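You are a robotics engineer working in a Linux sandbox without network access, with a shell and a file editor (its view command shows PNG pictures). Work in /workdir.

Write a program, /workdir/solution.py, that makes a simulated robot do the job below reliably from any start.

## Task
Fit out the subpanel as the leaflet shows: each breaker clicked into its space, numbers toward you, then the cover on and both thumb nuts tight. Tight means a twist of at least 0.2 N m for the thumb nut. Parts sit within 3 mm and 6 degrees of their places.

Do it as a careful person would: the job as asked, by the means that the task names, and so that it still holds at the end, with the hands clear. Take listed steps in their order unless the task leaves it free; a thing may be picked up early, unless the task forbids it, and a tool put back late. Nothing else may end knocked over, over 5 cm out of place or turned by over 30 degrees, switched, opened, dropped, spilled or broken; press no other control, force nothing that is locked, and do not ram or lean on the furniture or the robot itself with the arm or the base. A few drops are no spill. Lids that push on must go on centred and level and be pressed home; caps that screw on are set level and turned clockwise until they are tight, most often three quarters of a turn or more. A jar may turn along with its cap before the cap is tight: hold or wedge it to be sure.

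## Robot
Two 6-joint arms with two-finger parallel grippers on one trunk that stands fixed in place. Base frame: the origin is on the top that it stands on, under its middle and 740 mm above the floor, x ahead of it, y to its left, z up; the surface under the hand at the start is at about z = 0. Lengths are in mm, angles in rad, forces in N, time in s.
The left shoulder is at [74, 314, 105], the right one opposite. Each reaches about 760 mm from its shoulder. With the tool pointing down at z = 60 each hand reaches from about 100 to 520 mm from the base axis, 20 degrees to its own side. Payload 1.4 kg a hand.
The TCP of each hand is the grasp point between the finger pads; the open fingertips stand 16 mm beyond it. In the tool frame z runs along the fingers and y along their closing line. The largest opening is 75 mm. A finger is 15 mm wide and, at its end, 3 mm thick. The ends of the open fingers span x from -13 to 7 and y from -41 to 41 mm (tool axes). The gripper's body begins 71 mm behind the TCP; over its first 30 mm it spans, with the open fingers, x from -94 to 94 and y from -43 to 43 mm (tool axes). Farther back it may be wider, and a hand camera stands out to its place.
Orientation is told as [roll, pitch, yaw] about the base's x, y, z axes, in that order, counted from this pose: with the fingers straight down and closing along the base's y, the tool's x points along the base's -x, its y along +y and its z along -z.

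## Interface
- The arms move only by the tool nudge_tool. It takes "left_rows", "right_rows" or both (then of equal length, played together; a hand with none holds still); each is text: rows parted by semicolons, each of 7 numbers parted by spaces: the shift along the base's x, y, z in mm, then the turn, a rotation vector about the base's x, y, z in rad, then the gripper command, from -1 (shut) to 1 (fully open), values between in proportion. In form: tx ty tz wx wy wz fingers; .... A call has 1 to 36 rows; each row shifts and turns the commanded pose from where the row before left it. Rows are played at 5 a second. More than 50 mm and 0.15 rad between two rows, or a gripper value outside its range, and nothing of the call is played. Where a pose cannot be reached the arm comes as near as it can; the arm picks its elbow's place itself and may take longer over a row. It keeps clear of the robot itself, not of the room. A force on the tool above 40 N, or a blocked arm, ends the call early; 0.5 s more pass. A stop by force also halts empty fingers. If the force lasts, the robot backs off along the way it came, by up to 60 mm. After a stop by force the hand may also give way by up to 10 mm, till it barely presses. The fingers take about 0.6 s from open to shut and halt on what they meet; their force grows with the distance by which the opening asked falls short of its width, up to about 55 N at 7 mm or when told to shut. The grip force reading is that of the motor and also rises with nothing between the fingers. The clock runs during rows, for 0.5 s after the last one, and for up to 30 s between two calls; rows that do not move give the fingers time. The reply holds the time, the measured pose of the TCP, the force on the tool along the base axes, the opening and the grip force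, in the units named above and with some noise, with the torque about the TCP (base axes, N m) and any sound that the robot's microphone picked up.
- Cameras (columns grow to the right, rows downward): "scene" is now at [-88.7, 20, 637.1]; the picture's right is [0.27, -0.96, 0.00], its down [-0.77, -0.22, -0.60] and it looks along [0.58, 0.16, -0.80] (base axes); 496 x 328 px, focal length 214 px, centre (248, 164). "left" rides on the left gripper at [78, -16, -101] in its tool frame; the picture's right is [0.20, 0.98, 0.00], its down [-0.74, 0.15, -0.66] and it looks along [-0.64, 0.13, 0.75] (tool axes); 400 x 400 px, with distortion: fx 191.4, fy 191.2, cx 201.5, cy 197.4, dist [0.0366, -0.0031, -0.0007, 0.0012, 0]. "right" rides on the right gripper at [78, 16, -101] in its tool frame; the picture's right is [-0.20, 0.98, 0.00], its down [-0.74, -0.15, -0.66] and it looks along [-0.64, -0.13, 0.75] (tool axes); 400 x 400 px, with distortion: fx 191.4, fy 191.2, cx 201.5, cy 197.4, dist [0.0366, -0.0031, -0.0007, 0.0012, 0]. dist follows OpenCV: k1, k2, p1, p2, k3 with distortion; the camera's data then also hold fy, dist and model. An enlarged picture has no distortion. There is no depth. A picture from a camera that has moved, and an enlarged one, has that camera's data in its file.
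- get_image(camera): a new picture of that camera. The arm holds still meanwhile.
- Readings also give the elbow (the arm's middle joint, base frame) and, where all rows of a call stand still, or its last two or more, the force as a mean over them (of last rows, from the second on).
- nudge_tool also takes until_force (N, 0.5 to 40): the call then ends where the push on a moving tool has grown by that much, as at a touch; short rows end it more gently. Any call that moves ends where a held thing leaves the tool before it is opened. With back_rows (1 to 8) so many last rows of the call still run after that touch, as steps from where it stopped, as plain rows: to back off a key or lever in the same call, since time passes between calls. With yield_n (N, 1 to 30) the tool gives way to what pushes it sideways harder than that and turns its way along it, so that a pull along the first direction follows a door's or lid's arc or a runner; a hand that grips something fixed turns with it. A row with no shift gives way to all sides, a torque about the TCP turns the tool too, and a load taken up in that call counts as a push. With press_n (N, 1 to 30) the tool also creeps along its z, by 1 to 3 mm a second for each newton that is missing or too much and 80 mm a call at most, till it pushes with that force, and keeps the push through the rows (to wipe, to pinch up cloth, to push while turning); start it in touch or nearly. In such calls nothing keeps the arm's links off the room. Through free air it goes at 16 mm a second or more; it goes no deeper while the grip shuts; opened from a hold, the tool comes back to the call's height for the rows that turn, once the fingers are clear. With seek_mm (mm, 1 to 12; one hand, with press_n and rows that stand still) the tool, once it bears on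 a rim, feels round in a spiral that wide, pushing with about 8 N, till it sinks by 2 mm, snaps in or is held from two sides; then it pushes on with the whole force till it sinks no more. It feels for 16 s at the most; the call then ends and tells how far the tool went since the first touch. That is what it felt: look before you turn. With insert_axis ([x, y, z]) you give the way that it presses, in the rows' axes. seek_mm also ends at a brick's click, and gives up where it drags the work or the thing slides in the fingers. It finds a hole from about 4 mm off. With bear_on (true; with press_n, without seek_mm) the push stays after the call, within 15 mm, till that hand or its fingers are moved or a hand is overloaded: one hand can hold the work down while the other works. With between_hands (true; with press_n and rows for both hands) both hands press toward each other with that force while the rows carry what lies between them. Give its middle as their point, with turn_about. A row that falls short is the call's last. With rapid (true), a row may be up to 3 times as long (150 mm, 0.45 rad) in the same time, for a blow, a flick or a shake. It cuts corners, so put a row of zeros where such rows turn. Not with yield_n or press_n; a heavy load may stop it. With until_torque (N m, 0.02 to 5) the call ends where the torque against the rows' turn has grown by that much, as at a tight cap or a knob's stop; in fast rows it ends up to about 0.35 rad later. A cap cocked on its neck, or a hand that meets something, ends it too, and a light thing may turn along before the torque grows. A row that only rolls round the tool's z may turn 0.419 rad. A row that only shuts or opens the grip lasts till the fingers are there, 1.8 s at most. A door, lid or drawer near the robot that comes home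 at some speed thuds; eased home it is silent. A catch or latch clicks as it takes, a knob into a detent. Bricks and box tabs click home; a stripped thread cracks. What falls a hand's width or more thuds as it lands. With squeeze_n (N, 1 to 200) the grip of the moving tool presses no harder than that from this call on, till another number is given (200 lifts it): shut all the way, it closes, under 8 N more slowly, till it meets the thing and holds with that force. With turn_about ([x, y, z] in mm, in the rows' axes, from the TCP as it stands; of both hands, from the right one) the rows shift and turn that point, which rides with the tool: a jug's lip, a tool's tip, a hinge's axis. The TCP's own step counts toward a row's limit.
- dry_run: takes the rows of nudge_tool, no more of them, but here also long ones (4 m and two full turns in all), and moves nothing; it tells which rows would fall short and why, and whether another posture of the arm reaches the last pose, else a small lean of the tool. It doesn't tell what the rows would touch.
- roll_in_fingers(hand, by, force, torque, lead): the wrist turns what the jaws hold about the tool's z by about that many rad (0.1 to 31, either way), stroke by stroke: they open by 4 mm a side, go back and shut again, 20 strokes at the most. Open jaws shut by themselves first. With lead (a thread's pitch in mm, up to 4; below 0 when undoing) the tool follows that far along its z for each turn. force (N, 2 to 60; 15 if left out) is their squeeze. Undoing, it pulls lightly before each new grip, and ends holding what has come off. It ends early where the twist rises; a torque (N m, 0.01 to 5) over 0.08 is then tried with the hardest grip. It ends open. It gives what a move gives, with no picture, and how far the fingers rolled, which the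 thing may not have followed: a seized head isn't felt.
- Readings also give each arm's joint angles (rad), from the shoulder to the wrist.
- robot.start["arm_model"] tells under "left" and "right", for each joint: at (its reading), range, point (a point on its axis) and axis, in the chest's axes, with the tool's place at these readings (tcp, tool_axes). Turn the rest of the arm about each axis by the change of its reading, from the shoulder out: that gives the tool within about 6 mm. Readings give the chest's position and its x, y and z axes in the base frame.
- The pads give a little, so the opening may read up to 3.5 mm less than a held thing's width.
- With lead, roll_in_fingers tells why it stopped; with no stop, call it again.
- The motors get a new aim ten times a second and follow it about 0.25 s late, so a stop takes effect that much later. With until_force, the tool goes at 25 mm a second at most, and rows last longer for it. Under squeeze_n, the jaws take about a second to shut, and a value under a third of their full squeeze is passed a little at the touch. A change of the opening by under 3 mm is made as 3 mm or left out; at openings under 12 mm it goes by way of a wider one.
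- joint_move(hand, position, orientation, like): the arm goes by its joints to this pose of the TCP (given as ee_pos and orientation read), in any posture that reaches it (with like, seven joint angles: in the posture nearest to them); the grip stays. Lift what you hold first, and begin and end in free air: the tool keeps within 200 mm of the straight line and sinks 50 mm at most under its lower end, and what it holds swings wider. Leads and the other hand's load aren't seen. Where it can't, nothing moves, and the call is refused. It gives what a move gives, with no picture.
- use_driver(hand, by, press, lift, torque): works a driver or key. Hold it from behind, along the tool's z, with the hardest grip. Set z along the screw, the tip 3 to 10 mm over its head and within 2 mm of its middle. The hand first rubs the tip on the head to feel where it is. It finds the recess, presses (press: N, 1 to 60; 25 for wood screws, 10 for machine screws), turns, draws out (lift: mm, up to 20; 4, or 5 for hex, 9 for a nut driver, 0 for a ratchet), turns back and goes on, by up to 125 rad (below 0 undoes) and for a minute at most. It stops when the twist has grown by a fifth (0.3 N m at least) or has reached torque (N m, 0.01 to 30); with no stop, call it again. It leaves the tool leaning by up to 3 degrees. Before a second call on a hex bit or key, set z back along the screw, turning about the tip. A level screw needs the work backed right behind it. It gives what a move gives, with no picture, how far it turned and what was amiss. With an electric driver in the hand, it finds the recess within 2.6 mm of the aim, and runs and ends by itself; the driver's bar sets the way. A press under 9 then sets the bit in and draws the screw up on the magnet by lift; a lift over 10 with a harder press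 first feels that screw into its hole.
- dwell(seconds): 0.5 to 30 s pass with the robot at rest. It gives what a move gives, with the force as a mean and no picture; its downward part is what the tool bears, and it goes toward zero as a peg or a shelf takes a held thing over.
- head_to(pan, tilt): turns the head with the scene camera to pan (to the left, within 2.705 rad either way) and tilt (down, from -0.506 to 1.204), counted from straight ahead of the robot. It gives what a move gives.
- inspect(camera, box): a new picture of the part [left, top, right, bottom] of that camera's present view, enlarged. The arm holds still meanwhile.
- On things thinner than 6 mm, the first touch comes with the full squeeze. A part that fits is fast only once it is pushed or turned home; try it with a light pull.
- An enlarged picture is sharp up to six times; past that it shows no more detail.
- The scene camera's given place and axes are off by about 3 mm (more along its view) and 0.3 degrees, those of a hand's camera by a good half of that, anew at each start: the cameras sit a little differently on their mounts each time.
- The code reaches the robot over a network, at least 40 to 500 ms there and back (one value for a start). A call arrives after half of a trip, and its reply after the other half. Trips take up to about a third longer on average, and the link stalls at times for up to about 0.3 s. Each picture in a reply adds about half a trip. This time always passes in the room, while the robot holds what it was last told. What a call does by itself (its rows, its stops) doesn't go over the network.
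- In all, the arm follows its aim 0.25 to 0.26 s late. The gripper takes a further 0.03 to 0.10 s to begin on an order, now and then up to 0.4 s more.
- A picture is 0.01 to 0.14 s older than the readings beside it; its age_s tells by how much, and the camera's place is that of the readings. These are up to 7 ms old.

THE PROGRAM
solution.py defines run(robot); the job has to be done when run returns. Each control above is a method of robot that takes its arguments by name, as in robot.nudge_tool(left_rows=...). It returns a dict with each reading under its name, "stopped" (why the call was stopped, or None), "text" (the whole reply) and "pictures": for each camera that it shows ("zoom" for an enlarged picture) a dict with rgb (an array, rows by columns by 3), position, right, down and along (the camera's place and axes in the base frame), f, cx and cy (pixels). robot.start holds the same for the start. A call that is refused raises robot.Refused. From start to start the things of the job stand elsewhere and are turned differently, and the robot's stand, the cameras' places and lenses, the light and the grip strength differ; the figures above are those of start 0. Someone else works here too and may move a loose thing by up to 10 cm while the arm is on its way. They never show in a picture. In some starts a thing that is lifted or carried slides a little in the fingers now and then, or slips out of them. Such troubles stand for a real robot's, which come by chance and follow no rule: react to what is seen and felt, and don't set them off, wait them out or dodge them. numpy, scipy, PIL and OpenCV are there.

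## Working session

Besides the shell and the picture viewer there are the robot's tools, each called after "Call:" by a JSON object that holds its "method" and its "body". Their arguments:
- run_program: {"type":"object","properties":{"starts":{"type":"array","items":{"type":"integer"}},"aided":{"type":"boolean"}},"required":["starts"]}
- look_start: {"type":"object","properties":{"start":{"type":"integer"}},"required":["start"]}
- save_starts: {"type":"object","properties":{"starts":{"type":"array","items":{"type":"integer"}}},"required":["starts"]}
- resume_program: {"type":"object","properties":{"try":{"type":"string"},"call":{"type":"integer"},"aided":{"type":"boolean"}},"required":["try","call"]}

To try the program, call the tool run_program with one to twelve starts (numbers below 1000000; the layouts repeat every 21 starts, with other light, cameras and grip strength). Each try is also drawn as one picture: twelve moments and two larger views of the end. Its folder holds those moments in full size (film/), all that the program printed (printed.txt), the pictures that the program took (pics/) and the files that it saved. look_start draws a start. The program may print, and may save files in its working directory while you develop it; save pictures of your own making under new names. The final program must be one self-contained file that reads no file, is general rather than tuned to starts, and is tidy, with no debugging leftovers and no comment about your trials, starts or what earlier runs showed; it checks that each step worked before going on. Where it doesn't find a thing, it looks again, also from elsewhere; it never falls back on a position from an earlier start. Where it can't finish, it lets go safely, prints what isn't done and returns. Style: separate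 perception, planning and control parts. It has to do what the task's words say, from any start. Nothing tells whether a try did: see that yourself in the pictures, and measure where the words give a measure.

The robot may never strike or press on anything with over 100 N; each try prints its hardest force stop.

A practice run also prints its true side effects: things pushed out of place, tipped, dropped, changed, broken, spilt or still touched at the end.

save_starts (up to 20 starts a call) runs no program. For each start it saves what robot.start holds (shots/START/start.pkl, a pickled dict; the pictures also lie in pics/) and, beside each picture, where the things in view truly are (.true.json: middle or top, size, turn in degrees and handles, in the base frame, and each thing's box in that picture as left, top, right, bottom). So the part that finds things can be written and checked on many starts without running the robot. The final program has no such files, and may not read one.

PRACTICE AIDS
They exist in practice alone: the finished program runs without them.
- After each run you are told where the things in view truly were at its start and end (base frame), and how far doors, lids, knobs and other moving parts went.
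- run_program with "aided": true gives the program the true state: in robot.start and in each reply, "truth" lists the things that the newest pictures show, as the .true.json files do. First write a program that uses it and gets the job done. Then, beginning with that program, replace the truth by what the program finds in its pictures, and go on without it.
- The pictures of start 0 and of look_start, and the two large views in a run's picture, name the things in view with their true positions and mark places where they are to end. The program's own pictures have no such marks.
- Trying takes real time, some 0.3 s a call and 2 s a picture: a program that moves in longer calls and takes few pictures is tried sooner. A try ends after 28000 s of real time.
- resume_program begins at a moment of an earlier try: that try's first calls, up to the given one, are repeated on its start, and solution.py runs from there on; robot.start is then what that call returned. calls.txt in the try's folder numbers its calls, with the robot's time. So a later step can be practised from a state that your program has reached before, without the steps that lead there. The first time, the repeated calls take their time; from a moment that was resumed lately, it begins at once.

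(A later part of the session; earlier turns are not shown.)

```bash
cd /workdir && cat src/arm.py src/harness.py
```

```text
class Arm:
    """One arm: where its tool truly is, and moves that allow for the friction in its joints."""

    DRAG = np.array([5, 18, 14, 11, 9, 9]) * 1e-3
    PLAY = np.array([2.7, 0, 0, 0, 1.7, 0]) * 1e-3
    STIFFNESS = np.array([80, 80, 80, 10, 10, 10]) * 1e3
    EASY_BEND, STRETCHED = 0.3, 0.03

    def __init__(self, robot, side):
        self.robot, self.side = robot, side
        self.kin = Kinematics(robot.start["arm_model"][side], np.array(robot.start["chest position"], float))
        self.errors = np.zeros(12)
        self.errors_cov = np.diag([0.008, 0.012, 0.012, 0.045, 0.03, 0.045, 8, 8, 5, 3, 3, 2]) ** 2
        self.q, self.load, self.snaps, self.pops, self.least_bend = None, None, 0, 0, self.EASY_BEND
        self.read(robot.start)
        self.command, self.opening, self.halt = self.motor.copy(), self.gap, ""
        self.drag = np.array([self.DRAG, self.DRAG])
        self.lens = View(robot.start["pictures"][side])
        self.camera = inv(self.reading) @ self.lens.T
        joints = [*self.kin.points[1:4], apply(self.kin.tool, self.kin.wrist)]
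        self.limbs = [[capsule(a, b, 46)] for a, b in zip(joints, joints[1:])]
        self.wrist = [capsule(self.kin.wrist + [0, 0, 45], self.kin.wrist, 40)]

    def read(self, reply):
        self.reply, side = reply, self.side
        turn = Rotation.from_euler("xyz", reply[side + "_orientation"]).as_matrix()
        self.reading = pose(turn @ TOOL_DOWN, reply[side + "_ee_pos"])
        angles = np.array(reply[side + "_joint angles"])[Kinematics.JOINTS]
        self.motor = np.clip(self.kin.inverse(self.reading)[0], angles - 0.001, angles + 0.001)
        self.q = self.motor if self.q is None else np.clip(self.q, self.motor - self.PLAY, self.motor + self.PLAY)
        self.gap, self.force = reply[side + "_finger_gap"], np.array(reply[side + "_contact_force"])
        self.listen(reply)

    def listen(self, reply):
        """Count the sounds of catches taking hold and letting go."""
        self.snaps += str(reply.get("heard")).count("snap")
        self.pops += str(reply.get("heard")).count("pop")
        if odd(reply) and 'torque grew' not in str(reply.get('stopped')): print("   REPLY", str(odd(reply)).replace('; the commanded pose is now the measured one',''))  #D

    def pose(self, q=None, errors=None):
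        """The tool's true pose at these link angles, as far as the pictures have taught it."""
        e = self.errors if errors is None else errors
        return pose(None, e[6:9]) @ self.kin.forward((self.q if q is None else q) + e[:6]) @ pose(None, e[9:])

    def solve(self, T):
        """The link angles that truly give this tool pose, and their margin to the arm's limits.
        A nearly straight elbow counts as a limit, since the arm doesn't come to rest there."""
        e = self.errors
        q, margin = self.kin.inverse(pose(None, -e[6:9]) @ T @ pose(None, -e[9:]))
        q = q - e[:6]
        return q, min(margin, self.kin.margin(q), (q[2] + self.kin.fore_bend - self.least_bend) / 3)

    def roll(self, q=None):
        """How far the wrist is turned clockwise round the tool's axis; the two arms mirror each other."""
        return self.kin.signs[1] * (self.q if q is None else q)[5]

    def learn(self, tool, cov):
        """Take in that the tool is truly at this pose, known with this covariance."""
        here = self.pose()
        steps = np.diag([1e-4] * 6 + [0.1] * 6)
        H = np.stack([twist_between(here, self.pose(errors=self.errors + d)) / d.sum() for d in steps], 1)
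        S = H @ self.errors_cov @ H.T + cov + spread(0.8, 0.25)
        gain = self.errors_cov @ H.T @ np.linalg.inv(S)
        self.errors = self.errors + gain @ twist_between(here, tool)
        self.errors_cov = self.errors_cov - gain @ S @ gain.T

    def doubt(self):
        """The covariance of the tool's pose."""
        here = self.pose()
        steps = np.diag([1e-4] * 6 + [0.1] * 6)
        H = np.stack([twist_between(here, self.pose(errors=self.errors + d)) / d.sum() for d in steps], 1)
        return H @ self.errors_cov @ H.T + spread(1.5, 0.4)

    def solids(self):
        """The arm's parts as a scene."""
        links = pose(None, self.errors[6:9]) @ self.kin.links(self.q + self.errors[:6])
        return list(zip(self.limbs, links[1:4])) + [(FOOT, pose(None, self.kin.base)),
                                                    (gripper_solids(self.gap) + self.wrist, self.pose())]

    def send(self, commands, **options):
        """Play commanded joint angles, one set a row. Gives whether all were played; if not, halt tells why."""
        grip, self.halt = np.clip(2 * self.opening / FULL_GAP - 1, -1, 1), ""
        for first in range(0, len(commands), 36):
            rows, last = [], self.kin.forward(self.command)
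            for q in commands[first:first + 36]:
                T = self.kin.forward(q)
                step = np.r_[T[:3, 3] - last[:3, 3], rotvec(T[:3, :3] @ last[:3, :3].T), grip]
                rows.append(" ".join("%.5f" % value for value in step))
                last, self.command = T, q
            self.read(self.robot.nudge_tool(**{self.side + "_rows": ";".join(rows)}, **options))
            if self.reply["stopped"] or any("out of reach" in key for key in self.reply):
                self.halt = self.reply["stopped"] or "out of reach"
                self.come_to_rest()
                return False
        return True

    def come_to_rest(self):
        """After a move that was cut short, make the command agree with where the arm is."""
        where = {name: self.reply[f"{self.side}_{key}"]
                 for name, key in (("position", "ee_pos"), ("orientation", "orientation"), ("like", "joint angles"))}
        self.command = self.motor.copy()
        try:
            self.read(self.robot.joint_move(hand=self.side, **where))
        except self.robot.Refused:
            print("   joint_move refused")  #D
            pass

    def bend(self, q, force, point):
        """How far the command has to lie beyond these angles for a point of the tool (tool frame) to exert a force."""
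        at = apply(self.kin.forward(q + self.errors[:6]), point)
        return self.kin.jacobian(q + self.errors[:6], at)[:3].T @ force / self.STIFFNESS

    def sag(self, q):
        """The bend that bears the load (its weight and its middle in the tool frame)."""
        return np.zeros(6) if self.load is None else self.bend(q, UP * self.load[0], self.load[1])

    def press(self, force, point, rows=4):
        """Push with a point of the tool from where the arm is."""
        self.send(list(np.linspace(self.command, self.motor + self.bend(self.q, force, point), rows + 1)[1:]))

    def lead(self, way):
        return (self.PLAY + np.where(way > 0, self.drag[0], self.drag[1])) * np.sign(way)

    def follow(self, path, speed=30.0, rest=1, push=None, **options):
        """Go through link angles at about so many mm a row, leading each joint by its friction."""
        commands, at = [], self.q
        lead = np.clip(self.command - self.q - self.sag(self.q), self.lead(-np.ones(6)), self.lead(np.ones(6)))
        for goal in path:
            lead = np.where(np.abs(goal - at) > 0.0015, self.lead(goal - at), lead)
            start = commands[-1] if commands else self.command
            bend = self.sag(goal) if push is None else self.bend(goal, *push)
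            end = np.clip(goal + lead + bend, self.kin.limits[:, 0] + 0.004, self.kin.limits[:, 1] - 0.004)
            T = self.kin.forward(np.linspace(start, end, 9))
            shift = np.linalg.norm(np.diff(T[:, :3, 3], axis=0), axis=1).max() * 8
            turn = max(np.linalg.norm(rotvec(a[:3, :3] @ b[:3, :3].T)) for a, b in zip(T, T[1:])) * 8
            count = int(max(shift / speed, turn / min(0.12, speed / 120), np.abs(end - start).max() / 0.15)) + 1
            commands += list(np.linspace(start, end, count + 1)[1:])
            at, self.q = goal, goal
        return self.send(commands + commands[-1:] * rest, **options)

    def settle(self, T, point=(0, 0, 0), tolerance=0.6, tries=6):
        """Bring a point of the tool (tool frame) to where the pose T has it. Gives what is left of the error."""
        scale = np.array([1, 1, 0.5, 60, 60, 60])
        for attempt in range(tries + 1):
            here = self.pose()
            error = np.r_[apply(T, point) - apply(here, point), rotvec(T[:3, :3] @ here[:3, :3].T)]
            if np.linalg.norm(error * scale) < tolerance or attempt == tries:
                return error
            J = self.kin.jacobian(self.q + self.errors[:6], apply(here, point) - self.errors[6:9]) * scale[:, None]
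            step = self.best_step(J, error * scale)
            if not step.any():
                return error
            goal, before = self.q + step, self.q
            if not self.follow([goal], rest=2):
                return error
            for j in np.flatnonzero(step):
                way = int(step[j] < 0)
                short = (goal[j] - self.q[j]) * np.sign(step[j])
                stuck = abs(self.q[j] - before[j]) < 0.001
                self.drag[way, j] = np.clip(self.drag[way, j] + (0.8 if stuck else 0.5) * short,
                                            0.2 * self.DRAG[j], 2.5 * self.DRAG[j])

    @staticmethod
    def best_step(J, error):
        """The joint step that mends an error with the fewest joints, since each one that moves adds its own jerk."""
        jerk = np.linalg.norm(J, axis=0) * 0.0015
        best, least = np.zeros(6), error @ error
        for mask in range(1, 64):
            used = [j for j in range(6) if mask >> j & 1]
            step = np.zeros(6)
            step[used] = np.linalg.lstsq(J[:, used], error, rcond=None)[0]
            cost = np.sum((J @ step - error) ** 2) + np.sum(jerk[used] ** 2)
            if cost < least and np.abs(step[used]).min() > 0.0016:
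                best, least = step, cost
        return best

    def line(self, T, start=None, spacing=8.0):
        """Link angles along the straight way to a tool pose, or None where that leaves the arm's reach."""
        start = self.pose() if start is None else start
        shift, turn = T[:3, 3] - start[:3, 3], rotvec(T[:3, :3] @ start[:3, :3].T)
        count = int(max(np.linalg.norm(shift) / spacing, np.linalg.norm(turn) / 0.08)) + 1
        solved = [self.solve(pose(rot(turn * s) @ start[:3, :3], start[:3, 3] + shift * s))
                  for s in np.arange(1, count + 1) / count]
        return [q for q, _ in solved] if min(margin for _, margin in solved) > 0 else None

    def park(self):
        """Draw the hand up and back over the arm's own foot."""
        self.follow([np.array([self.q[0], -1.0, 1.7, 1.3, np.pi / 2, 0.0])], speed=40)

    def open_to(self, gap, rows=3, **options):
        self.opening = gap
        self.send([self.command] * rows, **options)

    def view(self, box=None):
        """A picture from the hand's camera at rest, placed where the tool truly is."""
        for _ in range(4):
            if box is None:
                reply = self.robot.get_image(camera=self.side)
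            else:
                reply = self.robot.inspect(camera=self.side, box=[int(v) for v in box])
            self.listen(reply)
            view = View(reply["pictures"][self.side if box is None else "zoom"])
            if np.linalg.norm(view.T[:3, 3] - apply(self.reading, self.camera[:3, 3])) < 3:
                break
            print("   still moving", view.T[:3, 3] - apply(self.reading, self.camera[:3, 3]))  #D
            self.read(self.robot.dwell(seconds=1))
        view.T = self.pose() @ self.camera
        return view


# ---- development harness ----
import pickle, base64, zlib, traceback
RESUME = None
EXPERIMENT = None
class Counted:
    def __init__(self, robot, start, n):
        self._r, self.start, self.n, self.Refused = robot, start, n, robot.Refused
    def __getattr__(self, name):
        f = getattr(self._r, name)
        def call(**kw):
            reply = f(**kw)
            self.n += 1
            self.t = reply.get("time_s")
            return reply
        return call
ARM_KEYS = "errors errors_cov q command opening drag load snaps pops".split()
def mark(job, name):
    r = job.eyes.robot
    if not isinstance(r, Counted): return
    h = job.hand
    st = dict(n=r.n, start={k: v for k, v in r.start.items() if k != 'pictures'}, done=job.done, side=job.arm.side, table=job.planner.table,
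              things=[dict(t.__dict__, failed=[]) for t in job.eyes.things],
              arms={a.side: {k: getattr(a, k) for k in ARM_KEYS} for a in job.arms},
              hand=None if h.thing is None else (job.eyes.things.index(h.thing), dict(h.grip.__dict__), h.held, h.origin))
    st['start']['pictures'] = {k: dict(v, rgb=np.zeros(v['rgb'].shape, np.uint8)) for k, v in r.start['pictures'].items()}
    open(f"state_{name}_{r.n}.pkl", "wb").write(zlib.compress(pickle.dumps(st)))
def restore(robot, st):
    job = Job(Counted(robot, st['start'], st['n']))
    job.arms.sort(key=lambda a: a.side != st['side'])
    for d in st['things']:
        t = Thing(d['kind'], d['T'], d['doubt']); t.__dict__.update(d); job.eyes.things.append(t)
    for a in job.arms:
        a.__dict__.update(st['arms'][a.side]); a.read(robot.start)
    job.planner = Planner(*job.arms, job.eyes.things); job.planner.table = st['table']
    job.hand = Hand(job.arm, job.eyes, job.planner); job.done = st['done']
    if st['hand']:
        i, g, held, *o = st['hand']; h = job.hand
        h.thing, h.held = job.eyes.things[i], held; h.origin = o[0] if o else h.thing.T
        h.grip = Grip(0, 0, 0, 0); h.grip.__dict__.update(g if isinstance(g, dict) else GRIPS[h.thing.kind][0].__dict__)
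    job.eyes.area = WITHIN_REACH & (job.planner.on_table(GRID) > -30)
    return job
def run(robot):
    job = Job(Counted(robot, robot.start, 0)) if RESUME is None else restore(robot, pickle.loads(zlib.decompress(base64.b64decode(RESUME))))
    try:
        job.carry_out() if EXPERIMENT is None else EXPERIMENT(job)
    except Exception:
        print(traceback.format_exc())
```

```bash
cd /workdir && sed -n 1,290p src/job.py
```

```text
from functools import partial
SPACES = [("green", 1.5), ("red", 3), ("blue", 4), ("white", 5), ("red", 6), ("yellow", 7), ("blue", 8)]
WEIGHTS = {"cover": 3.0, "nut": 0.3, "green": 1.5}


class Trouble(Exception):
    """A step went wrong in a way that a fresh look and another attempt may mend."""


def raised(T, height):
    return pose(None, UP * height) @ T


class Hand:
    """Takes, carries and puts down things with the working arm."""

    def __init__(self, arm, eyes, planner):
        self.arm, self.eyes, self.planner = arm, eyes, planner
        self.thing, self.grip, self.held, self.origin, self.lost = None, None, None, None, None

    def follow(self, path, **options):
        if path is None:
            raise Trouble("no way for the arm")
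        arrived = self.arm.follow(path, **options)
        if self.thing is not None:
            self.thing.T = self.arm.pose() @ self.held
            if self.arm.gap < 0.5 * self.grip.width:
                self.lost = self.thing
                self.eyes.things.remove(self.thing)
                self.let_go()
                raise Trouble("it slipped out of the fingers")
        if not arrived:
            raise Trouble("the arm was stopped")

    def go(self, T, speed=35.0):
        """Go to a tool pose round everything that is in the way, leaning if the reach demands it."""
        arm, goal = self.arm, self.planner.reach(T)
        load = None if self.thing is None else (self.thing.kind, self.held)
        ways = (self.planner.route(arm.q, goal, max(arm.gap, arm.opening), load, [self.thing], room)
                for room in ((22, 10) if goal is not None else ()))
        arm.drag += 0.5 * (Arm.DRAG - arm.drag)
        self.follow(next((way for way in ways if way is not None), None), speed=speed)

    def slide(self, T, speed=10.0, **options):
        """Go straight to a tool pose."""
        self.follow(None if T is None else self.arm.line(T), speed=speed, **options)

    def rise(self, height=55.0):
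        """Go straight up as far as the reach allows, then on by leaning."""
        start = self.arm.pose()
        for first in (height, 25.0, 12.0, 0.0):
            path, top = self.arm.line(raised(start, first)), self.planner.above(start, height)
            if path is not None:
                return self.follow(path + ([] if top is None or first == height else [self.arm.solve(top)[0]]), speed=12)

    def let_go(self, wider=16.0):
        """Ease off and open the fingers."""
        arm = self.arm
        self.thing = arm.load = None
        arm.follow([arm.q], rest=0)
        arm.open_to(min(max(arm.gap + wider, 38), FULL_GAP), 2)

    def approach(self, thing, tool):
        """Look at a thing from above the pose in which the tool is to meet it. Gives its pose as seen."""
        self.go(self.planner.above(tool, 55))
        seen = self.eyes.look_at(thing)
        if seen is None:
            raise Trouble(f"the {thing.kind} is no longer where it was")
        return seen

    def grasp(self, thing, grip, seen):
        arm, tool = self.arm, seen @ grip.T
        near = raised(tool, 28) if arm.line(raised(tool, 28)) else self.planner.above(tool, 28)
        self.slide(near, speed=15)
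        arm.settle(near, PAD, tolerance=1.5, tries=2)
        self.slide(raised(tool, 4), speed=8)
        arm.settle(raised(tool, 4), PAD, tolerance=1.1, tries=3)
        for _ in range(2):
            self.slide(tool, speed=5)
            miss = apply(tool, PAD) - apply(arm.pose(), PAD)
            print("grasp", thing.kind, miss, arm.force)  #D
            if miss[2] > -4:
                break
        else:
            raise Trouble("the fingers came down on something")
        self.origin = rested(thing.kind, seen)
        self.close(thing, grip, seen)
        self.rise(40)
        print("lifted", arm.gap, arm.force, 'lag', (arm.command - arm.motor - arm.sag(arm.q)) * 1000)  #D
        self.see_load(spread(2, 2) if grip.steady else spread(3, [4, 4, 12]))

    def close(self, thing, grip, seen):
        """Shut the fingers on a thing that lies at the pose seen."""
        arm = self.arm
        arm.open_to(0, 2)
        if abs(arm.gap - grip.width) > (3.5 if grip.steady else 9):
            print("gap", arm.gap)  #D
            arm.open_to(grip.opening)
            raise Trouble("the grip missed")
        held = inv(arm.pose()) @ seen @ grip.T @ inv(grip.held)
        held[1, 3] = inv(grip.held)[1, 3]
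        self.thing, self.grip, self.held = thing, grip, held
        arm.load = WEIGHTS.get(thing.kind, 0.8), apply(held, [0, 0, 10])

    def holds_well(self):
        """Whether the thing still lies in the fingers about as it was meant to."""
        off = apply(inv(self.held), PAD) - apply(self.grip.held, PAD)
        print("  off", off, dg(twist_between(self.grip.held, inv(self.held)))[3:])  #D
        turned = np.linalg.norm(twist_between(self.grip.held, inv(self.held))[3:])
        return self.thing.kind == "nut" or turned < 0.3 and (self.thing.kind == "cover" or off[0] > -3.5 and off[2] < 7)

    def lower(self, seat, beyond):
        """Lower the held thing gently onto a seat. Gives how far off the seat it came to rest."""
        self.slide(raised(seat, -beyond) @ inv(self.held), speed=6)
        miss = twist_between(seat, self.thing.T)
        print("  down", dg(miss), self.arm.force)  #D
        return miss

    def press_home(self, seat, grip, aside, latched):
        """Press a breaker down by its shoulders, so far aside of its middle, until so many breakers are latched.
        It takes only when it stands straight, so the last pushes rock it."""
        arm = self.arm
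        tip = np.array([np.clip(-1 - 60 * grip.T[2, 0], -7, 5), 0, 17.5])
        tool = seat @ pose(None, (aside - apply(grip.T, tip)[0], 0, 0)) @ grip.T
        self.slide(raised(tool, 3), speed=5)
        arm.settle(raised(tool, 3), tip, tolerance=1.2, tries=2)
        self.slide(raised(tool, -3), speed=5)
        for down, across in ((15, -0.5), (21, -0.5), (27, -0.5), (29, -3), (29, 3), (33, 0), (33, -5), (33, 5)):
            if arm.snaps - arm.pops < latched or down == 15:
                arm.press(seat[:3, :3] @ [across, 0, -down], tip, 3)
                print("  press", down, across, apply(inv(seat) @ arm.pose(), tip), arm.force)  #D
        for down in (10, 0):
            arm.press(-down * UP, tip, 2)

    def twist(self, path, torque, push):
        """Turn the gripped nut along a stroke. Gives whether it stood firm against this torque three times running."""
        arm, firm, slow = self.arm, 0, True
        for _ in range(12):
            start = arm.roll()
            ahead = [q for q in path if arm.roll(q) > start + 0.03]
            if len(ahead) < 3 or arm.gap < 20 or firm == 3:
                break
            arm.follow(ahead[:3] if slow else ahead, speed=7 if slow else 15, rest=0,
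                       until_torque=torque if slow else 0.2, push=(-push * UP, PAD))
            slow = "torque" in arm.halt
            firm = firm + 1 if slow and arm.roll() - start < 0.15 else 0
        return firm == 3

    def tighten(self, nut, seat):
        """Turn a nut clockwise, stroke by stroke, until it is down on its seat and stands firm."""
        arm, planner = self.arm, self.planner
        grip, turns = max(((grip, planner.stroke(nut, seat, grip.T, 44)) for grip in TWISTING), key=lambda way: len(way[1]) // 4)
        if len(turns) < 8:
            raise Trouble("the nut can't be turned from here")
        if np.linalg.norm(apply(arm.pose(), PAD) - apply(seat @ grip.T, PAD)) > 15:
            arm.open_to(44, 1)
            self.go(planner.above(turns[-1] @ grip.T, 30))
        at, turned, firm, jams = raised(seat, nut.T[2, 3] - seat[2, 3]), 0.0, False, 0

        def stroke():
            return [arm.solve(pose(None, (at[:3, 3] - seat[:3, 3]) * [1, 1, 0]) @ T @ grip.T)[0] for T in turns]

        def grasp_at(q):
            arm.settle(arm.pose(q), PAD, tolerance=2.0, tries=2)
            arm.open_to(0, 2)
            return abs(arm.gap - grip.width) < 3.5

        for count in range(int(60 / (0.1 * len(turns)))):
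            self.follow([q for q in stroke()[::-1] if arm.roll(q) < arm.roll()] or stroke()[:1])
            if count % 3 == 0 or firm:
                at = self.eyes.look_at_nut(nut, raised(seat, max(at[2, 3] - seat[2, 3] - turned / (2 * np.pi), 0)))
                if at is None:
                    self.eyes.things.remove(nut)
                    raise Trouble("the nut isn't on its stud")
                nut.T, turned = raised(seat, at[2, 3] - seat[2, 3]), 0.0
                print("  height %.1f" % (at[2, 3] - seat[2, 3]))  #D
            if firm and at[2, 3] < seat[2, 3] + 2.5:
                nut.T = seat
                return self.rise(45)
            if firm:
                jams, firm = jams + 1, False
                if jams > 2:
                    raise Trouble("the nut jams above its seat")
                for _ in range(jams):
                    self.follow(stroke())
                    if grasp_at(stroke()[-1]):
                        arm.follow(stroke()[::-1], speed=15, push=(2 * UP, PAD))
                    self.let_go(44 - arm.gap)
            if grasp_at(stroke()[0]):
                start, loose = arm.roll(), count >= 3 and at[2, 3] > seat[2, 3] + THREAD_Z - TIGHT_Z - 0.8
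                firm = self.twist(stroke(), 0.33 if count * len(turns) < 450 else 0.24, 5.0 * loose)
                turned += arm.roll() - start
                print("  stroke", count, "%.1f" % turned, firm, arm.gap, apply(inv(seat) @ arm.pose(), PAD))  #D
            self.let_go(44 - arm.gap)
        raise Trouble("the nut doesn't come tight")

    def see_load(self, cov, view=None):
        """Measure how the thing lies in the fingers."""
        view = view or self.eyes.view_of(self.thing)
        around = carried(cov, inv(pose(None, apply(inv(self.held), PAD))))
        held = self.eyes.in_hand(view, self.thing, self.held, around)
        if held is None:
            held = self.eyes.in_hand(view, self.thing, self.held, 9 * around)
        if held is not None:
            self.held = held
        self.thing.T = self.arm.pose() @ self.held

    def put_down(self, spot):
        arm, thing = self.arm, self.thing
        self.go(self.planner.above(spot @ inv(self.held), 25))
        self.see_load(spread(1.5, 2))
        tool = spot @ inv(self.held)
        self.slide(raised(tool, 8))
        arm.settle(raised(tool, 8), self.held[:3, 3], tolerance=2, tries=2)
        self.slide(raised(tool, -4), speed=5)
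        thing.T, thing.doubt, thing.failed = rested(thing.kind, thing.T), 4.0, []
        self.let_go()
        self.rise()

    def drag(self, cover):
        """Hook the shut fingers into the cover's slot and draw it nearer."""
        arm, plan = self.arm, self.planner.drag_for(cover)
        if plan is not None:
            arm.open_to(0, 1)
            self.approach(cover, plan[0])
            plan = self.planner.drag_for(cover)
        if plan is None:
            raise Trouble("the cover is out of reach")
        tool, shift = plan
        tip, way = FINGERTIP[(FINGERTIP @ tool[2, :3]).argmin()], unit(shift)
        point = apply(inv(cover.T) @ tool, tip)[:2] * [1.25, 0]
        print("drag", apply(inv(cover.T) @ tool, tip), shift, np.arccos(-tool[2, 2]), tool[2, :2])  #D
        self.go(raised(tool, 34))
        arm.settle(raised(tool, 26), tip, tolerance=2.0, tries=3)
        self.slide(raised(tool, -3), speed=6)
        start = arm.pose()
        print("  hooked", apply(inv(cover.T) @ start, tip), arm.force)  #D
        self.follow(arm.line(pose(None, shift) @ tool, tool), speed=9, push=(2 * way - 3 * UP, tip))
        went = np.linalg.norm(arm.pose()[:2, 3] - start[:2, 3])
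        print("  dragged", went, arm.force, apply(arm.pose(), tip)[2])  #D
        cover.T, cover.doubt = dragged(cover.T, point, way[:2], went - 10)[-1], 16.0
        self.slide(pose(None, 3 * UP - 8 * way) @ arm.pose())
        self.rise(70)
        if self.eyes.look_at(cover) is None:
            raise Trouble("the cover isn't where it was drawn to")

    def put_away(self):
        """Put the held thing down wherever there is room for it."""
        thing, holds = self.thing, [(self.grip, inv(self.held))]
        for rest in RESTS[thing.kind]:
            grips = (GRIPS if upright(rest) else TOPPLED_GRIPS)[thing.kind][:24]
            found = self.planner.spot_for(thing, holds, grips, yaw_of(self.origin), rest=rest)
            if found is not None:
                return self.put_down(found[1])
        self.put_down(self.origin)

    def choose(self, thing, goal):
        """The next move toward holding a thing, stretching the arm only if nothing else will do. None: drag it."""
        for self.arm.least_bend in (Arm.EASY_BEND, Arm.STRETCHED):
            move = self.planner.next_move(thing, goal)
            if move is not None or thing.kind == "cover" and self.planner.drag_for(thing) is not None:
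                return move
        for other in self.eyes.things:
            other.failed = []
        raise Trouble(f"the {thing.kind} is out of reach")

    def take(self, thing, goal):
        """Get a thing into a grip with which it can be set at its goal, moving it or its neighbours first if need be."""
        planner, looked, seen = self.planner, None, None
        for _ in range(16):
            if thing not in self.eyes.things:
                raise Trouble(f"the {thing.kind} is no longer where it was")
            move = self.choose(thing, goal)
            if move is None:
                self.drag(thing)
                continue
            item, grip, spot = move
            tool = item.T @ grip.T
            print("move", item.kind, desc(grip), None if spot is None else spot[:3, 3], "!" * (self.arm.least_bend < 0.1))  #D
            offset = twist_between(planner.above(tool, 55), self.arm.pose())
            if self.arm.opening != grip.opening:
                self.arm.open_to(grip.opening, 1)
            item.failed.append(grip)
            if looked is not item or np.linalg.norm(offset[:3]) > 20 or np.linalg.norm(offset[3:]) > 0.25:
                looked, seen = item, self.approach(item, tool)
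                item.failed.pop()
                continue
            self.grasp(item, grip, seen)
            if spot is None and self.holds_well():
                return
```

```bash
cd /workdir && sed -n 291,560p src/job.py
```

```text
            spot, looked = self.origin if spot is None else spot, None
            if planner.allows(spot @ inv(self.held), grip.opening, planner.obstacles([item])):
                self.put_down(spot)
            else:
                self.put_away()
        raise Trouble(f"no good grip on the {thing.kind}")


class Job:
    """The steps of the leaflet, each checked before the next."""

    def __init__(self, robot):
        self.robot, self.arms = robot, [Arm(robot, side) for side in ("left", "right")]
        self.eyes = Eyes(robot, self.arms)
        self.hand, self.planner, self.done = None, None, 0

    @property
    def arm(self):
        return self.arms[0]

    @property
    def panel(self):
        return self.eyes.all("panel")[0]

    def prepare(self):
        """Find everything, choose the arm, and teach it its errors over the panel."""
        eyes = self.eyes
        views = eyes.survey()
        if not eyes.all("panel") or not eyes.all("leaflet"):
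            raise Trouble("the panel or its leaflet isn't in sight")
        self.arms.sort(key=lambda arm: np.linalg.norm(arm.kin.base - self.panel.T[:3, 3]))
        self.arms[1].park()
        self.planner = Planner(*self.arms, eyes.things)
        feet = [arm.kin.base[:2] for arm in self.arms]
        self.planner.table = table_outline(views, feet + [np.zeros(2)] + [thing.T[:2, 3] for thing in eyes.things])
        eyes.area = WITHIN_REACH & (self.planner.on_table(GRID) > -30)
        self.hand = Hand(self.arm, eyes, self.planner)
        self.arm.open_to(66, 1)
        for x, lean in ((-30, 0.3), (60, 0.0)):
            tools = [self.panel.T @ flat_pose(0, 0, turn) @ pose(None, (x, 0, 0)) @ Grip(0, lean, 125, 0).T for turn in (0, np.pi)]
            self.hand.go(max(tools, key=lambda T: self.arm.solve(T)[1] + 9 * (self.planner.reach(T) is not None)))
            if eyes.sight_panel(eyes.hand_view()) is None:
                raise Trouble("the hand's camera doesn't see the panel")
        if eyes.missing():
            eyes.survey()

    def look_from_above(self, point):
        """Look round with the hand from over a point of the table, if it can get there."""
        base, out = self.arm.kin.base, (point - self.arm.kin.base) * [1, 1, 0]
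        at = base + unit(out) * np.clip(np.linalg.norm(out) - 60, 230, 520) + UP * 170
        tool = pose(rot(UP * np.arctan2(out[1], out[0])) @ TOOL_DOWN, at)
        q = self.planner.reach(tool)
        if q is not None and self.planner.clearance(q, FULL_GAP, self.planner.obstacles())[0] > 15:
            self.hand.go(tool)
            self.eyes.look_round()

    def search(self, kind):
        """Look for missing things from the head and from places all over the table, until one of this kind is free."""
        eyes, lost = self.eyes, self.hand.lost
        places = apply(self.panel.T, [(x, y, 0) for x in (250, -250, 430, -430, 0) for y in (0, -190, 170)])
        places = [None if lost is None else lost.T[:3, 3], *places[self.planner.on_table(places[:, :2]) > 20]]
        for count, place in enumerate(places):
            if any(not thing.fitted for thing in eyes.all(kind)):
                return
            if place is not None:
                self.look_from_above(place)
            if count % 3 == 0 and kind in eyes.missing():
                eyes.survey()
        raise Trouble(f"no {kind} is in sight")

    def fetch(self, kind, place):
        """Take the nearest loose thing of a kind, to be set at a place in the panel."""
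        self.search(kind)
        thing = min((thing for thing in self.eyes.all(kind) if not thing.fitted),
                    key=lambda thing: np.linalg.norm(thing.T[:3, 3] - self.arm.kin.base))
        self.hand.take(thing, self.panel.T @ place)
        return thing

    def sight(self, points=None):
        """Measure the panel and the held thing in one picture. Gives the panel's pose as the hand sees it."""
        hand = self.hand
        view = self.eyes.hand_view(None if points is None else apply(self.panel.T, points), 10)
        seen = self.eyes.sight_panel(view, hand.thing)
        if seen is None:
            self.eyes.track_panel()
            raise Trouble("the panel isn't where it was")
        if hand.thing is not None:
            hand.see_load(spread(1, 1.2), view)
        return seen

    def align(self, place, points=None, tolerance=0.8):
        """Bring the held thing to a pose over the panel, looking as often as needed. Gives the panel's pose as seen."""
        hand, seen = self.hand, self.sight(points)
        for _ in range(3):
            self.arm.settle(seen @ place @ inv(hand.held), hand.held[:3, 3], tolerance=0.8 * tolerance, tries=5)
            seen = self.sight(points)
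            miss = twist_between(seen @ place, self.arm.pose() @ hand.held)
            print("  aligned", dg(miss))  #D
            if np.abs(miss[:2]).max() < tolerance:
                break
        return seen

    def fit_breaker(self, colour, space):
        hand, arm = self.hand, self.arm
        place = pose(None, ((space - 4.5) * PITCH, 0, SEAT_Z))
        breaker = self.fetch(colour, place)
        aside = pose(None, (min(space - 1.5, 1) * 11, 0, 0))
        hand.go(raised(self.panel.T @ aside @ place, 88) @ inv(hand.held))
        hand.go(raised(self.sight() @ aside @ place, 28) @ inv(hand.held), speed=15)
        region = apply(place, [(x, y, z) for x in (-45, 45) for y in (-66, 66) for z in (0, 80)])
        for _ in range(4):
            seat = self.align(raised(place, 20), region) @ place
            if not hand.holds_well():
                raise Trouble("it has slid in the fingers")
            snaps, pops = arm.snaps, arm.pops
            if hand.lower(seat, 3)[2] < 5:
                grip = hand.grip
                hand.let_go(7)
                hand.press_home(seat, grip, 0 if colour == "green" else -4, snaps - pops + 1)
                if arm.snaps > snaps:
                    break
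                hand.slide(raised(seat @ grip.T, 2), speed=5)
                arm.settle(raised(seat @ grip.T, 1), PAD, tolerance=1.0)
                hand.close(breaker, grip, seat)
            hand.slide(raised(seat, 24) @ inv(hand.held))
        else:
            raise Trouble(f"the {colour} breaker doesn't click into its space")
        breaker.T, breaker.fitted = self.panel.T @ place, True
        hand.rise(45)
        self.press_loose_breakers(grip)

    def press_loose_breakers(self, grip):
        """If a catch was heard to let go, press on the fitted breakers until it takes hold again."""
        hand, arm = self.hand, self.arm
        fitted = sorted((thing for thing in self.eyes.things if thing.fitted and thing.kind in PAINT),
                        key=lambda thing: -apply(inv(self.panel.T), thing.T[:3, 3])[0])
        for breaker in fitted:
            tool = self.planner.above(breaker.T @ grip.T, 35)
            if arm.snaps - arm.pops < len(fitted) and tool is not None:
                hand.go(tool)
                seat = self.sight() @ inv(self.panel.T) @ breaker.T
                arm.settle(raised(seat @ grip.T, 20), PAD, tolerance=1.0)
                hand.press_home(seat, grip, 0, len(fitted))
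                hand.rise(45)
        arm.snaps, arm.pops = len(fitted), 0

    def fit_cover(self):
        hand, arm = self.hand, self.arm
        place = pose(None, (0, 0, RIM_Z))
        cover = self.fetch("cover", place)
        mark(self, "cover_in_hand")  #D
        hand.go(raised(self.panel.T @ place, 45) @ inv(hand.held), speed=20)
        for x, y in ((0, 0), (0, 0), (1.3, 0), (-1.3, 0), (0, 1.3), (0, -1.3)):
            seat = self.align(pose(None, (x, y, 26)) @ place, tolerance=0.7) @ pose(None, (x, y, 0)) @ place
            miss = hand.lower(seat, 5)
            if miss[2] < 6 and np.abs(miss[3:5]).max() < 0.03:
                break
            hand.slide(raised(seat, 28) @ inv(hand.held))
        else:
            raise Trouble("the cover doesn't go over its studs")
        hand.let_go()
        cover.T = self.panel.T @ place
        hand.rise(45)
        cover.fitted = True
        self.sight()

    def start_nut(self, stud):
        """Set a nut on a stud and turn it under a light push till the thread takes it. Gives the nut."""
        hand, arm, eyes = self.hand, self.arm, self.eyes
        nut = self.fetch("nut", flat_pose(*stud, 0, THREAD_Z))
        mark(self, "nut_in_hand")  #D
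        hover = self.planner.stroke(nut, self.panel.T @ flat_pose(*stud, 0, STUD_Z + 15), inv(hand.held), 25)
        if not hover:
            raise Trouble("the stud is out of reach")
        place = flat_pose(*stud, yaw_of(inv(self.panel.T) @ hover[len(hover) // 8]))
        hand.go(raised(self.panel.T @ place, STUD_Z + 28) @ inv(hand.held))
        for x, y in ((0, 0), (0, 0), (1.5, 0), (-1.5, 0), (0, 1.5), (0, -1.5)):
            foot = self.align(raised(place, STUD_Z + 14), tolerance=1.5) @ place
            view = eyes.hand_view(apply(foot, [(0, 0, TIGHT_Z), (0, 0, STUD_Z + 35)]), 12)
            hand.see_load(spread([1, 1, 0.5], 0.7), view)
            foot = eyes.sight_stud(view, foot, nut)
            aim = foot @ pose(None, (x, y, 0))
            arm.settle(raised(aim, STUD_Z + 5) @ inv(hand.held), hand.held[:3, 3], tolerance=0.6, tries=4)
            hand.lower(raised(aim, THREAD_Z), 0)
            turns = self.planner.stroke(nut, raised(aim, THREAD_Z), inv(hand.held), 25)
            path = [q for q in (arm.solve(T @ inv(hand.held))[0] for T in turns) if arm.roll(q) > arm.roll() + 0.05]
            hand.follow(path or [arm.q], push=(-4 * UP, hand.held[:3, 3]))
            miss = apply(inv(raised(foot, THREAD_Z)), nut.T[:3, 3])
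            print("  started", miss)  #D
            if np.linalg.norm(miss[:2]) < 6 and miss[2] < 3:
                hand.let_go(19)
                nut.T, nut.fitted = self.panel.T @ flat_pose(*stud, 0, THREAD_Z), True
                return nut
            hand.rise(20)
            hand.go(raised(self.panel.T @ place, STUD_Z + 20) @ inv(hand.held))
        raise Trouble("the nut doesn't go onto its stud")

    def fit_nut(self, stud):
        seat = self.panel.T @ flat_pose(*stud, 0, TIGHT_Z)
        on = [nut for nut in self.eyes.all("nut") if nut.fitted and np.linalg.norm(nut.T[:2, 3] - seat[:2, 3]) < 20]
        nut = on[0] if on else self.start_nut(stud)
        mark(self, "nut_started")  #D
        self.hand.tighten(nut, self.panel.T @ flat_pose(*stud, 0, TIGHT_Z))

    def steps(self):
        yield "finding the parts", self.prepare
        for colour, space in SPACES:
            yield f"the {colour} breaker in space {int(space)}", partial(self.fit_breaker, colour, space)
        yield "the cover", self.fit_cover
        for name, stud in zip(("first", "second"), STUDS):
            yield f"the {name} thumb nut", partial(self.fit_nut, stud)

    def recover(self):
        """Get back to an empty hand in free air."""
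        for _ in range(3 if self.hand is not None else 0):
            try:
                self.hand.rise(40)
                if self.hand.thing is not None:
                    self.hand.put_away()
                return
            except (Trouble, self.robot.Refused) as trouble:
                print(f"Trouble with freeing the hand: {trouble}.")

    def attempt(self, name, step):
        """Try a step a few times. Gives whether it worked."""
        for _ in range(7):
            try:
                print("=== %s  t=%.0f" % (name, self.arm.reply["time_s"]))  #D
                step()
                return True
            except (Trouble, self.robot.Refused) as trouble:
                print(f"Trouble with {name}: {trouble}.")
                self.recover()
        return False

    def withdraw(self):
        """Leave the hand open and high above the table."""
        if self.hand is not None:
            try:
                if self.hand.thing is not None:
                    self.hand.slide(raised(self.arm.pose(), -self.hand.thing.T[2, 3]), speed=5, until_force=10)
            except Trouble:
                pass
            self.hand.let_go()
            self.attempt("clearing the hand", lambda: self.hand.rise(90))

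    def carry_out(self):
        steps = list(self.steps())
        while self.done < len(steps) and self.attempt(*steps[self.done]):
            self.done += 1
            mark(self, "step%d" % self.done)  #D
        self.withdraw()
        print("Not done: " + ", ".join(name for name, _ in steps[self.done:]) + "." if steps[self.done:] else "Done.")


def run(robot):
    Job(robot).carry_out()
```

```bash
cd /workdir && cat dev.py edit.py t14.py mont.py && ls runs | tail -30 && ls runs/006_start0/pics | head -80
```

```text
import json, glob, pickle, os, sys
from PIL import Image
def load_src(*names):
    for n in names: exec(compile(open(f'/workdir/src/{n}.py').read(),f'src/{n}.py','exec'),globals())
load_src('kin','cam')

from mont import mont
def lv(path):
    d=json.load(open(path.replace('.png','.json'))); d['rgb']=np.array(Image.open(path).convert('RGB')); return View(d)
def truth(s):
    out={}
    for t in json.load(open(f'/workdir/shots/{s%21}/pics/000_scene.true.json'))['things']:
        out.setdefault(t['name'],[]).append(flat_pose(t['centre'][0],t['centre'][1],np.radians(t['yaw'])))
    return out
def ortho(v,T,z,xr,yr,k=3,grid=20):
    xs=np.arange(xr[0],xr[1],1/k); ys=np.arange(yr[1],yr[0],-1/k)
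    X,Y=np.meshgrid(xs,ys); P=apply(T,np.stack([X,Y,np.full_like(X,z)],-1))
    uv=v.project(P).astype(np.float32)
    im=cv2.remap(v.rgb,uv[...,0],uv[...,1],cv2.INTER_CUBIC)
    if grid:
        for x in range(int(np.ceil(xr[0]/grid))*grid,xr[1],grid):
            c=int((x-xr[0])*k); cv2.line(im,(c,0),(c,8),(0,255,0)); cv2.putText(im,str(x),(c-8,18),0,0.33,(0,255,0))
        for y in range(int(np.ceil(yr[0]/grid))*grid,yr[1],grid):
            c=int((yr[1]-y)*k); cv2.line(im,(0,c),(8,c),(0,255,0)); cv2.putText(im,str(y),(10,c+3),0,0.33,(0,255,0))
    return im
load_src('fit','models','dbg','find','fallen','eyes','arm','plan','job','harness')
def draw(v,o,T,k=2,im=None):
    im=cv2.resize(v.rgb,None,fx=k,fy=k,interpolation=cv2.INTER_CUBIC) if im is None else im
    if len(o)==0: return im
    uv=o.project(T)[0]; n,f,w=o.match(T,2.5); miss=np.abs(((f-uv)*n).sum(1))
    for p,a,m in zip(uv,w,miss):
        cv2.circle(im,tuple(np.round(((p+.5)*k-.5)*4).astype(int)),4,(0,255,0) if a>.3 and m<1 else (255,255,0) if a>.3 else (255,0,255),-1,cv2.LINE_AA,2)
    return im
CAM_IN_TOOL={'left':pose(rot(np.radians([-34.4,-27.96,74.7])),(78.0,-16.3,-100.5)),'right':pose(rot(np.radians([-29.53,-36.22,96.83])),(77.6,15.9,-101.4))}
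class Fake:
    class Refused(Exception): pass
    def __init__(s,start): s.start=start
def offline(path):
    st=pickle.loads(zlib.decompress(open(path,'rb').read()))
    job=restore(Fake(st['start']),st)
    for a in job.arms: a.q=st['arms'][a.side]['q']
    job.arm.gap=job.hand.grip.width if job.hand.thing else job.arm.opening
    return job
def at_picture(job,path):
    v=lv(path); a=job.arm
    a.q=a.kin.inverse(v.T@inv(a.camera))[0]; v.T=a.pose()@a.camera
    if job.hand.thing: job.hand.thing.T=a.pose()@job.hand.held
    return job.eyes.prepared(v)
def sub(f,a,b,n=1):
    f='/workdir/src/'+f+'.py'; s=open(f).read(); assert s.count(a)>=1,(f,a); open(f,'w').write(s.replace(a,b) if n==0 else s.replace(a,b,n))
def between(f,a,b,new):
    f='/workdir/src/'+f+'.py'; s=open(f).read(); i=s.index(a); j=s.index(b,i) if b else len(s); open(f,'w').write(s[:i]+new+s[j:])
from dev import *
import time
out=[]
for r,st,kind,c,pics in (('028_start18','step6','yellow',(327,110,57),['435_left','369_left','454_left']),('028_start11','step4','white',(264,220,67),['192_left','204_zoom'])):
    job=offline(glob.glob(f'runs/{r}/state_{st}_*')[0]); E=job.eyes; E.things.remove(E.all(kind)[0]); job.arm.gap=38
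    views=[]
    for p in pics:
        v=at_picture(job,f'runs/{r}/pics/{p}.png') if 'left' in p else E.prepared(lv(f'runs/{r}/pics/{p}.png'))
        if 'left' in p: E.sight_panel(v)
        views.append(v)
    t0=time.time(); LOG.clear()
    fits,maps=find_fallen(views,kind,E.scene(),[(HULLS[t.kind],t.T) for t in E.things],pose(None,np.array(c)+[30,-20,40]))
    print(time.time()-t0)
    for T,f,m in LOG: print(apply(f.T,[0,0,35.5]),(f.T[2,:3]*100).round(),round(f.support,2),f.count,m)
    best=max(fits,key=lambda f:f.support)
    for v,m in zip(views,maps):
        out.append(cv2.resize(draw(v,Outline(v,SOLIDS[kind],best.T,E.scene()),best.T,1),(400,400)))
    g=SKINS[kind][2].max(); m=maps[0]
    out.append(cv2.resize((np.dstack([m.odds[...,g],m.odds[...,0],0*m.odds[...,0]]).clip(0,2.4)*105).astype(np.uint8),(400,400)))
Image.fromarray(np.vstack([np.hstack(out[:4]),np.hstack((out[4:]*4)[:4])])).save('/tmp/m.png')
import sys
from PIL import Image
def mont(files,out,cols=2,scale=1.0):
    ims=[Image.open(f).convert('RGB') if isinstance(f,str) else Image.fromarray(f) for f in files]
    ims=[m.resize((int(m.width*scale),int(m.height*scale)),Image.LANCZOS) for m in ims]
    w=max(m.width for m in ims);h=max(m.height for m in ims)
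    rows=(len(ims)+cols-1)//cols
    W=Image.new('RGB',(w*cols,h*rows))
    for i,m in enumerate(ims): W.paste(m,((i%cols)*w,(i//cols)*h))
    W.save(out)
if __name__=='__main__':
    mont(sys.argv[4:],sys.argv[1],int(sys.argv[2]),float(sys.argv[3]))
018_start0
019_start0
019_start14
020_start0
021_start14
021_start2
022_start2
023_start1
023_start12
023_start14
023_start17
023_start5
023_start7
024_start1
025_start7
026_start7
027_start17
028_start1
028_start11
028_start12
028_start13
028_start14
028_start15
028_start17
028_start18
028_start3
028_start6
028_start8
028_start9
029_start3
000_left.json
000_left.png
000_right.json
000_right.png
000_scene.json
000_scene.png
004_left.json
004_left.png
005_zoom.json
005_zoom.png
007_left.json
007_left.png
009_zoom.json
009_zoom.png
011_left.json
011_left.png
012_zoom.json
012_zoom.png
017_scene.json
017_scene.png
018_zoom.json
018_zoom.png
020_left.json
020_left.png
021_zoom.json
021_zoom.png
027_left.json
027_left.png
028_zoom.json
028_zoom.png
030_left.json
030_left.png
032_zoom.json
032_zoom.png
034_left.json
034_left.png
035_zoom.json
035_zoom.png
038_zoom.json
038_zoom.png
040_zoom.json
040_zoom.png
043_zoom.json
043_zoom.png
045_scene.json
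045_scene.png
046_zoom.json
046_zoom.png
048_left.json
048_left.png
049_zoom.json
049_zoom.png
052_left.json
052_left.png
053_zoom.json
053_zoom.png
```

```bash
cd /workdir && grep -n -h "REPLY" runs/028_start*/printed.txt | sed 's/^[0-9]*: *//' | cut -c1-150 | sed 's/[0-9.]\+/N/g' | sort | uniq -c | sort -rn | head -20; for d in runs/028_start*; do echo $d; grep -B3 "slipped out" $d/printed.txt | cut -c1-170; done
```

```text
     73 REPLY {'heard': 'snap'}
      5 REPLY {'stopped': 'stopped in row N (left hand): the held thing left the tool'}
      4 REPLY {'right hand out of reach, approached as far as the arm can': 'row N (row N: the arm would meet the other arm; short by N mm and N rad)'}
      2 REPLY {'stopped': 'stopped in row N (left hand): the held thing left the tool', 'heard': 'thud'}
      2 REPLY {'left hand out of reach, approached as far as the arm can': "row N (row N: the arm would meet the robot's body; short by N mm and N rad)"}
      2 REPLY {'heard': 'snap, pop'}
      1 REPLY {'stopped': 'stopped in row N (right hand): the held thing left the tool'}
      1 REPLY {'right hand out of reach, approached as far as the arm can': 'row N (row N: the arm would meet the other arm; short by N mm and N rad)'
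      1 REPLY {'right hand out of reach, approached as far as the arm can': 'row N (row N: the arm would meet the other arm; short by N mm and N rad)
      1 REPLY {'right hand out of reach, approached as far as the arm can': 'row N (row N: joint N at its end (N is at the shoulder); short by N mm and N
      1 REPLY {'heard': 'pop'}
runs/028_start1
runs/028_start11
in hand 0.3 105 [-1.3 -0.3  0.3 -0.5  0.6  0.3]
in hand 0.81 122 [ -2.2  -0.2 -10.9  -0.3   2.9   0.6]
   REPLY {'stopped': 'stopped in row 12 (left hand): the held thing left the tool', 'heard': 'thud'}
Trouble with the white breaker in space 5: it slipped out of the fingers.
runs/028_start12
move red A0.2 None 
grasp red [-0.1  0.  -0.6] [-0.1  0.7  4.4]
   REPLY {'stopped': 'stopped in row 7 (left hand): the held thing left the tool'}
Trouble with the red breaker in space 3: it slipped out of the fingers.
--
in hand 0.85 344 [ 0.4 -1.1  1.4  0.3  0.2 -0.1]
  off [-1.   1.3  0.4] [-0.2  0.   0.1]
   REPLY {'stopped': 'stopped in row 9 (left hand): the held thing left the tool', 'heard': 'thud'}
Trouble with the white breaker in space 5: it slipped out of the fingers.
runs/028_start13
runs/028_start14
in hand 0.83 355 [ 1.7 -0.4 -0.3 -0.2 -0.3 -0.2]
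  off [-1.   0.   1.6] [-0.4  0.  -0.2]
   REPLY {'stopped': 'stopped in row 7 (right hand): the held thing left the tool'}
Trouble with the blue breaker in space 4: it slipped out of the fingers.
runs/028_start15
lifted 43.5 [-6.2 -2.8 -3.5] lag [  5.3  19.5 -42.3  22.3   5.1  -5.8]
in hand 0.7 290 [ 0.6  0.3  2.1 -0.1 -1.1 -0.3]
   REPLY {'stopped': 'stopped in row 5 (left hand): the held thing left the tool'}
Trouble with the blue breaker in space 8: it slipped out of the fingers.
runs/028_start17
runs/028_start18
panel 0.78 455 [-0.3 -0.2  0.2 -0.2  0.1  0.2]
in hand 0.8 106 [-0.1 -0.1  0.  -0.1  0.2  0. ]
   REPLY {'stopped': 'stopped in row 15 (left hand): the held thing left the tool'}
Trouble with the yellow breaker in space 7: it slipped out of the fingers.
runs/028_start3
runs/028_start6
runs/028_start8
runs/028_start9
```

```bash
cd /workdir && grep -h "^in hand" runs/028_start*/printed.txt | python3 -c "
import sys,re
for l in sys.stdin:
    v=[float(x) for x in re.findall(r'-?\d+\.?\d*',l)]
    if max(abs(x) for x in v[2:5])>3.5 or max(abs(x) for x in v[5:8])>5: print(l.strip())
" | head -50; for d in runs/028_start*; do echo $d $(grep -c "^lifted" $d/printed.txt) $(grep -c "left the tool" $d/printed.txt) $(tail -1 $d/printed.txt | cut -c1-60); done; python3 mont.py /tmp/m.png 4 0.6 runs/006_start0/pics/0{32,35,38,40,43,46,49,53}_zoom.png; grep -i -A3 "nut" shots/0/pics/000_scene.true.json | head -40
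```

```text
in hand 0.79 338 [-2.1  1.  -5.3  0.3  2.5 -0.2]
in hand 0.36 242 [ 0.7 -3.2 -0.2 -5.9 -2.3  2.3]
in hand 0.99 160 [-3.2  1.2  5.5  0.1  1.1  0.4]
in hand 0.81 122 [ -2.2  -0.2 -10.9  -0.3   2.9   0.6]
in hand 0.83 135 [  1.7   0.3 -10.    0.2  -0.5   0.1]
in hand 0.8 165 [-0.6  0.  -4.  -0.1  1.3  0.2]
in hand 0.79 373 [ 3.8  1.1  0.  -0.3 -0.4 -0.1]
in hand 0.7 421 [ 0.4  1.6 -3.9  1.6 -0.   0.6]
in hand 0.68 361 [ 7.4  0.3 -4.7  0.7 -6.1 -0.6]
in hand 0.67 182 [ 1.2  0.5 -4.3  0.2  0.2  0. ]
in hand 0.81 125 [-1.8 12.9  2.9  1.3  0.9 -1.8]
in hand 0.63 355 [-5.5 -2.6  3.  -0.2  0.5  1.7]
runs/028_start1 16 1 Done.
runs/028_start11 5 1 Not done: the white breaker in space 5, the red breaker in s
runs/028_start12 6 2 Not done: the white breaker in space 5, the red breaker in s
runs/028_start13 16 0 Done.
runs/028_start14 7 1 Not done: the yellow breaker in space 7, the blue breaker in
runs/028_start15 16 1 Done.
runs/028_start17 10 0 Not done: the second thumb nut.
runs/028_start18 10 1 Not done: the yellow breaker in space 7, the blue breaker in
runs/028_start3 12 0 Not done: the cover, the first thumb nut, the second thumb n
runs/028_start6 14 0 Done.
runs/028_start8 15 1 Done.
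runs/028_start9 13 0 Not done: the cover, the first thumb nut, the second thumb n
{"time_s": 0.0, "things": [{"name": "kitchen subpanel", "centre": [411.0, 128.0, 45.0], "size": [310.0, 214.0, 90.0], "yaw": -140.0, "tilt": 0, "foot_top_z": [0.0, 90.0], "box": [216, 115, 304, 202]}, {"name": "panel cover", "centre": [769.0, 305.0, 11.0], "size": [270.0, 190.0, 21.0], "yaw": -136.0, "tilt": 0, "foot_top_z": [0.0, 21.0], "box": [212, 77, 271, 118]}, {"name": "green double breaker", "centre": [140.0, -14.0, 36.0], "size": [50.0, 76.0, 71.0], "yaw": -157.0, "tilt": 0, "foot_top_z": [0.0, 71.0], "box": [267, 220, 298, 247]}, {"name": "red breaker", "centre": [570.0, 318.0, 36.0], "size": [24.0, 76.0, 71.0], "yaw": -173.0, "tilt": 0, "foot_top_z": [0.0, 71.0], "box": [213, 108, 233, 124]}, {"name": "blue breaker", "centre": [118.0, -198.0, 36.0], "size": [24.0, 76.0, 71.0], "yaw": -153.0, "tilt": 0, "foot_top_z": [0.0, 71.0], "box": [331, 251, 367, 271]}, {"name": "white breaker", "centre": [466.0, 418.0, 36.0], "size": [24.0, 76.0, 71.0], "yaw": -154.0, "tilt": 0, "foot_top_z": [0.0, 71.0], "box": [181, 119, 202, 137]}, {"name": "red breaker", "centre": [243.0, 4.0, 36.0], "size": [24.0, 76.0, 71.0], "yaw": -139.0, "tilt": 0, "foot_top_z": [0.0, 71.0], "box": [269, 190, 295, 213]}, {"name": "yellow breaker", "centre": [668.0, 547.0, 36.0], "size": [24.0, 76.0, 71.0], "yaw": -106.0, "tilt": 0, "foot_top_z": [0.0, 71.0], "box": [176, 86, 193, 101]}, {"name": "blue breaker", "centre": [568.0, 510.0, 36.0], "size": [24.0, 76.0, 71.0], "yaw": -159.0, "tilt": 0, "foot_top_z": [0.0, 71.0], "box": [172, 100, 192, 116]}, {"name": "thumb nut", "centre": [274.0, -66.0, 8.0], "size": [26.0, 25.0, 16.0], "yaw": -143.0, "tilt": 0, "foot_top_z": [0.0, 16.0], "box": [300, 196, 309, 205]}, {"name":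 "thumb nut", "centre": [167.0, -100.0, 8.0], "size": [26.0, 25.0, 16.0], "yaw": -165.0, "tilt": 0, "foot_top_z": [0.0, 16.0], "box": [307, 230, 317, 240]}, {"name": "subpanel leaflet", "centre": [551.0, -157.0, 133.0], "size": [420.0, 193.0, 265.0], "yaw": -123.0, "tilt": 0, "foot_top_z": [0.0, 265.0], "box": [281, 55, 429, 196]}]}
```

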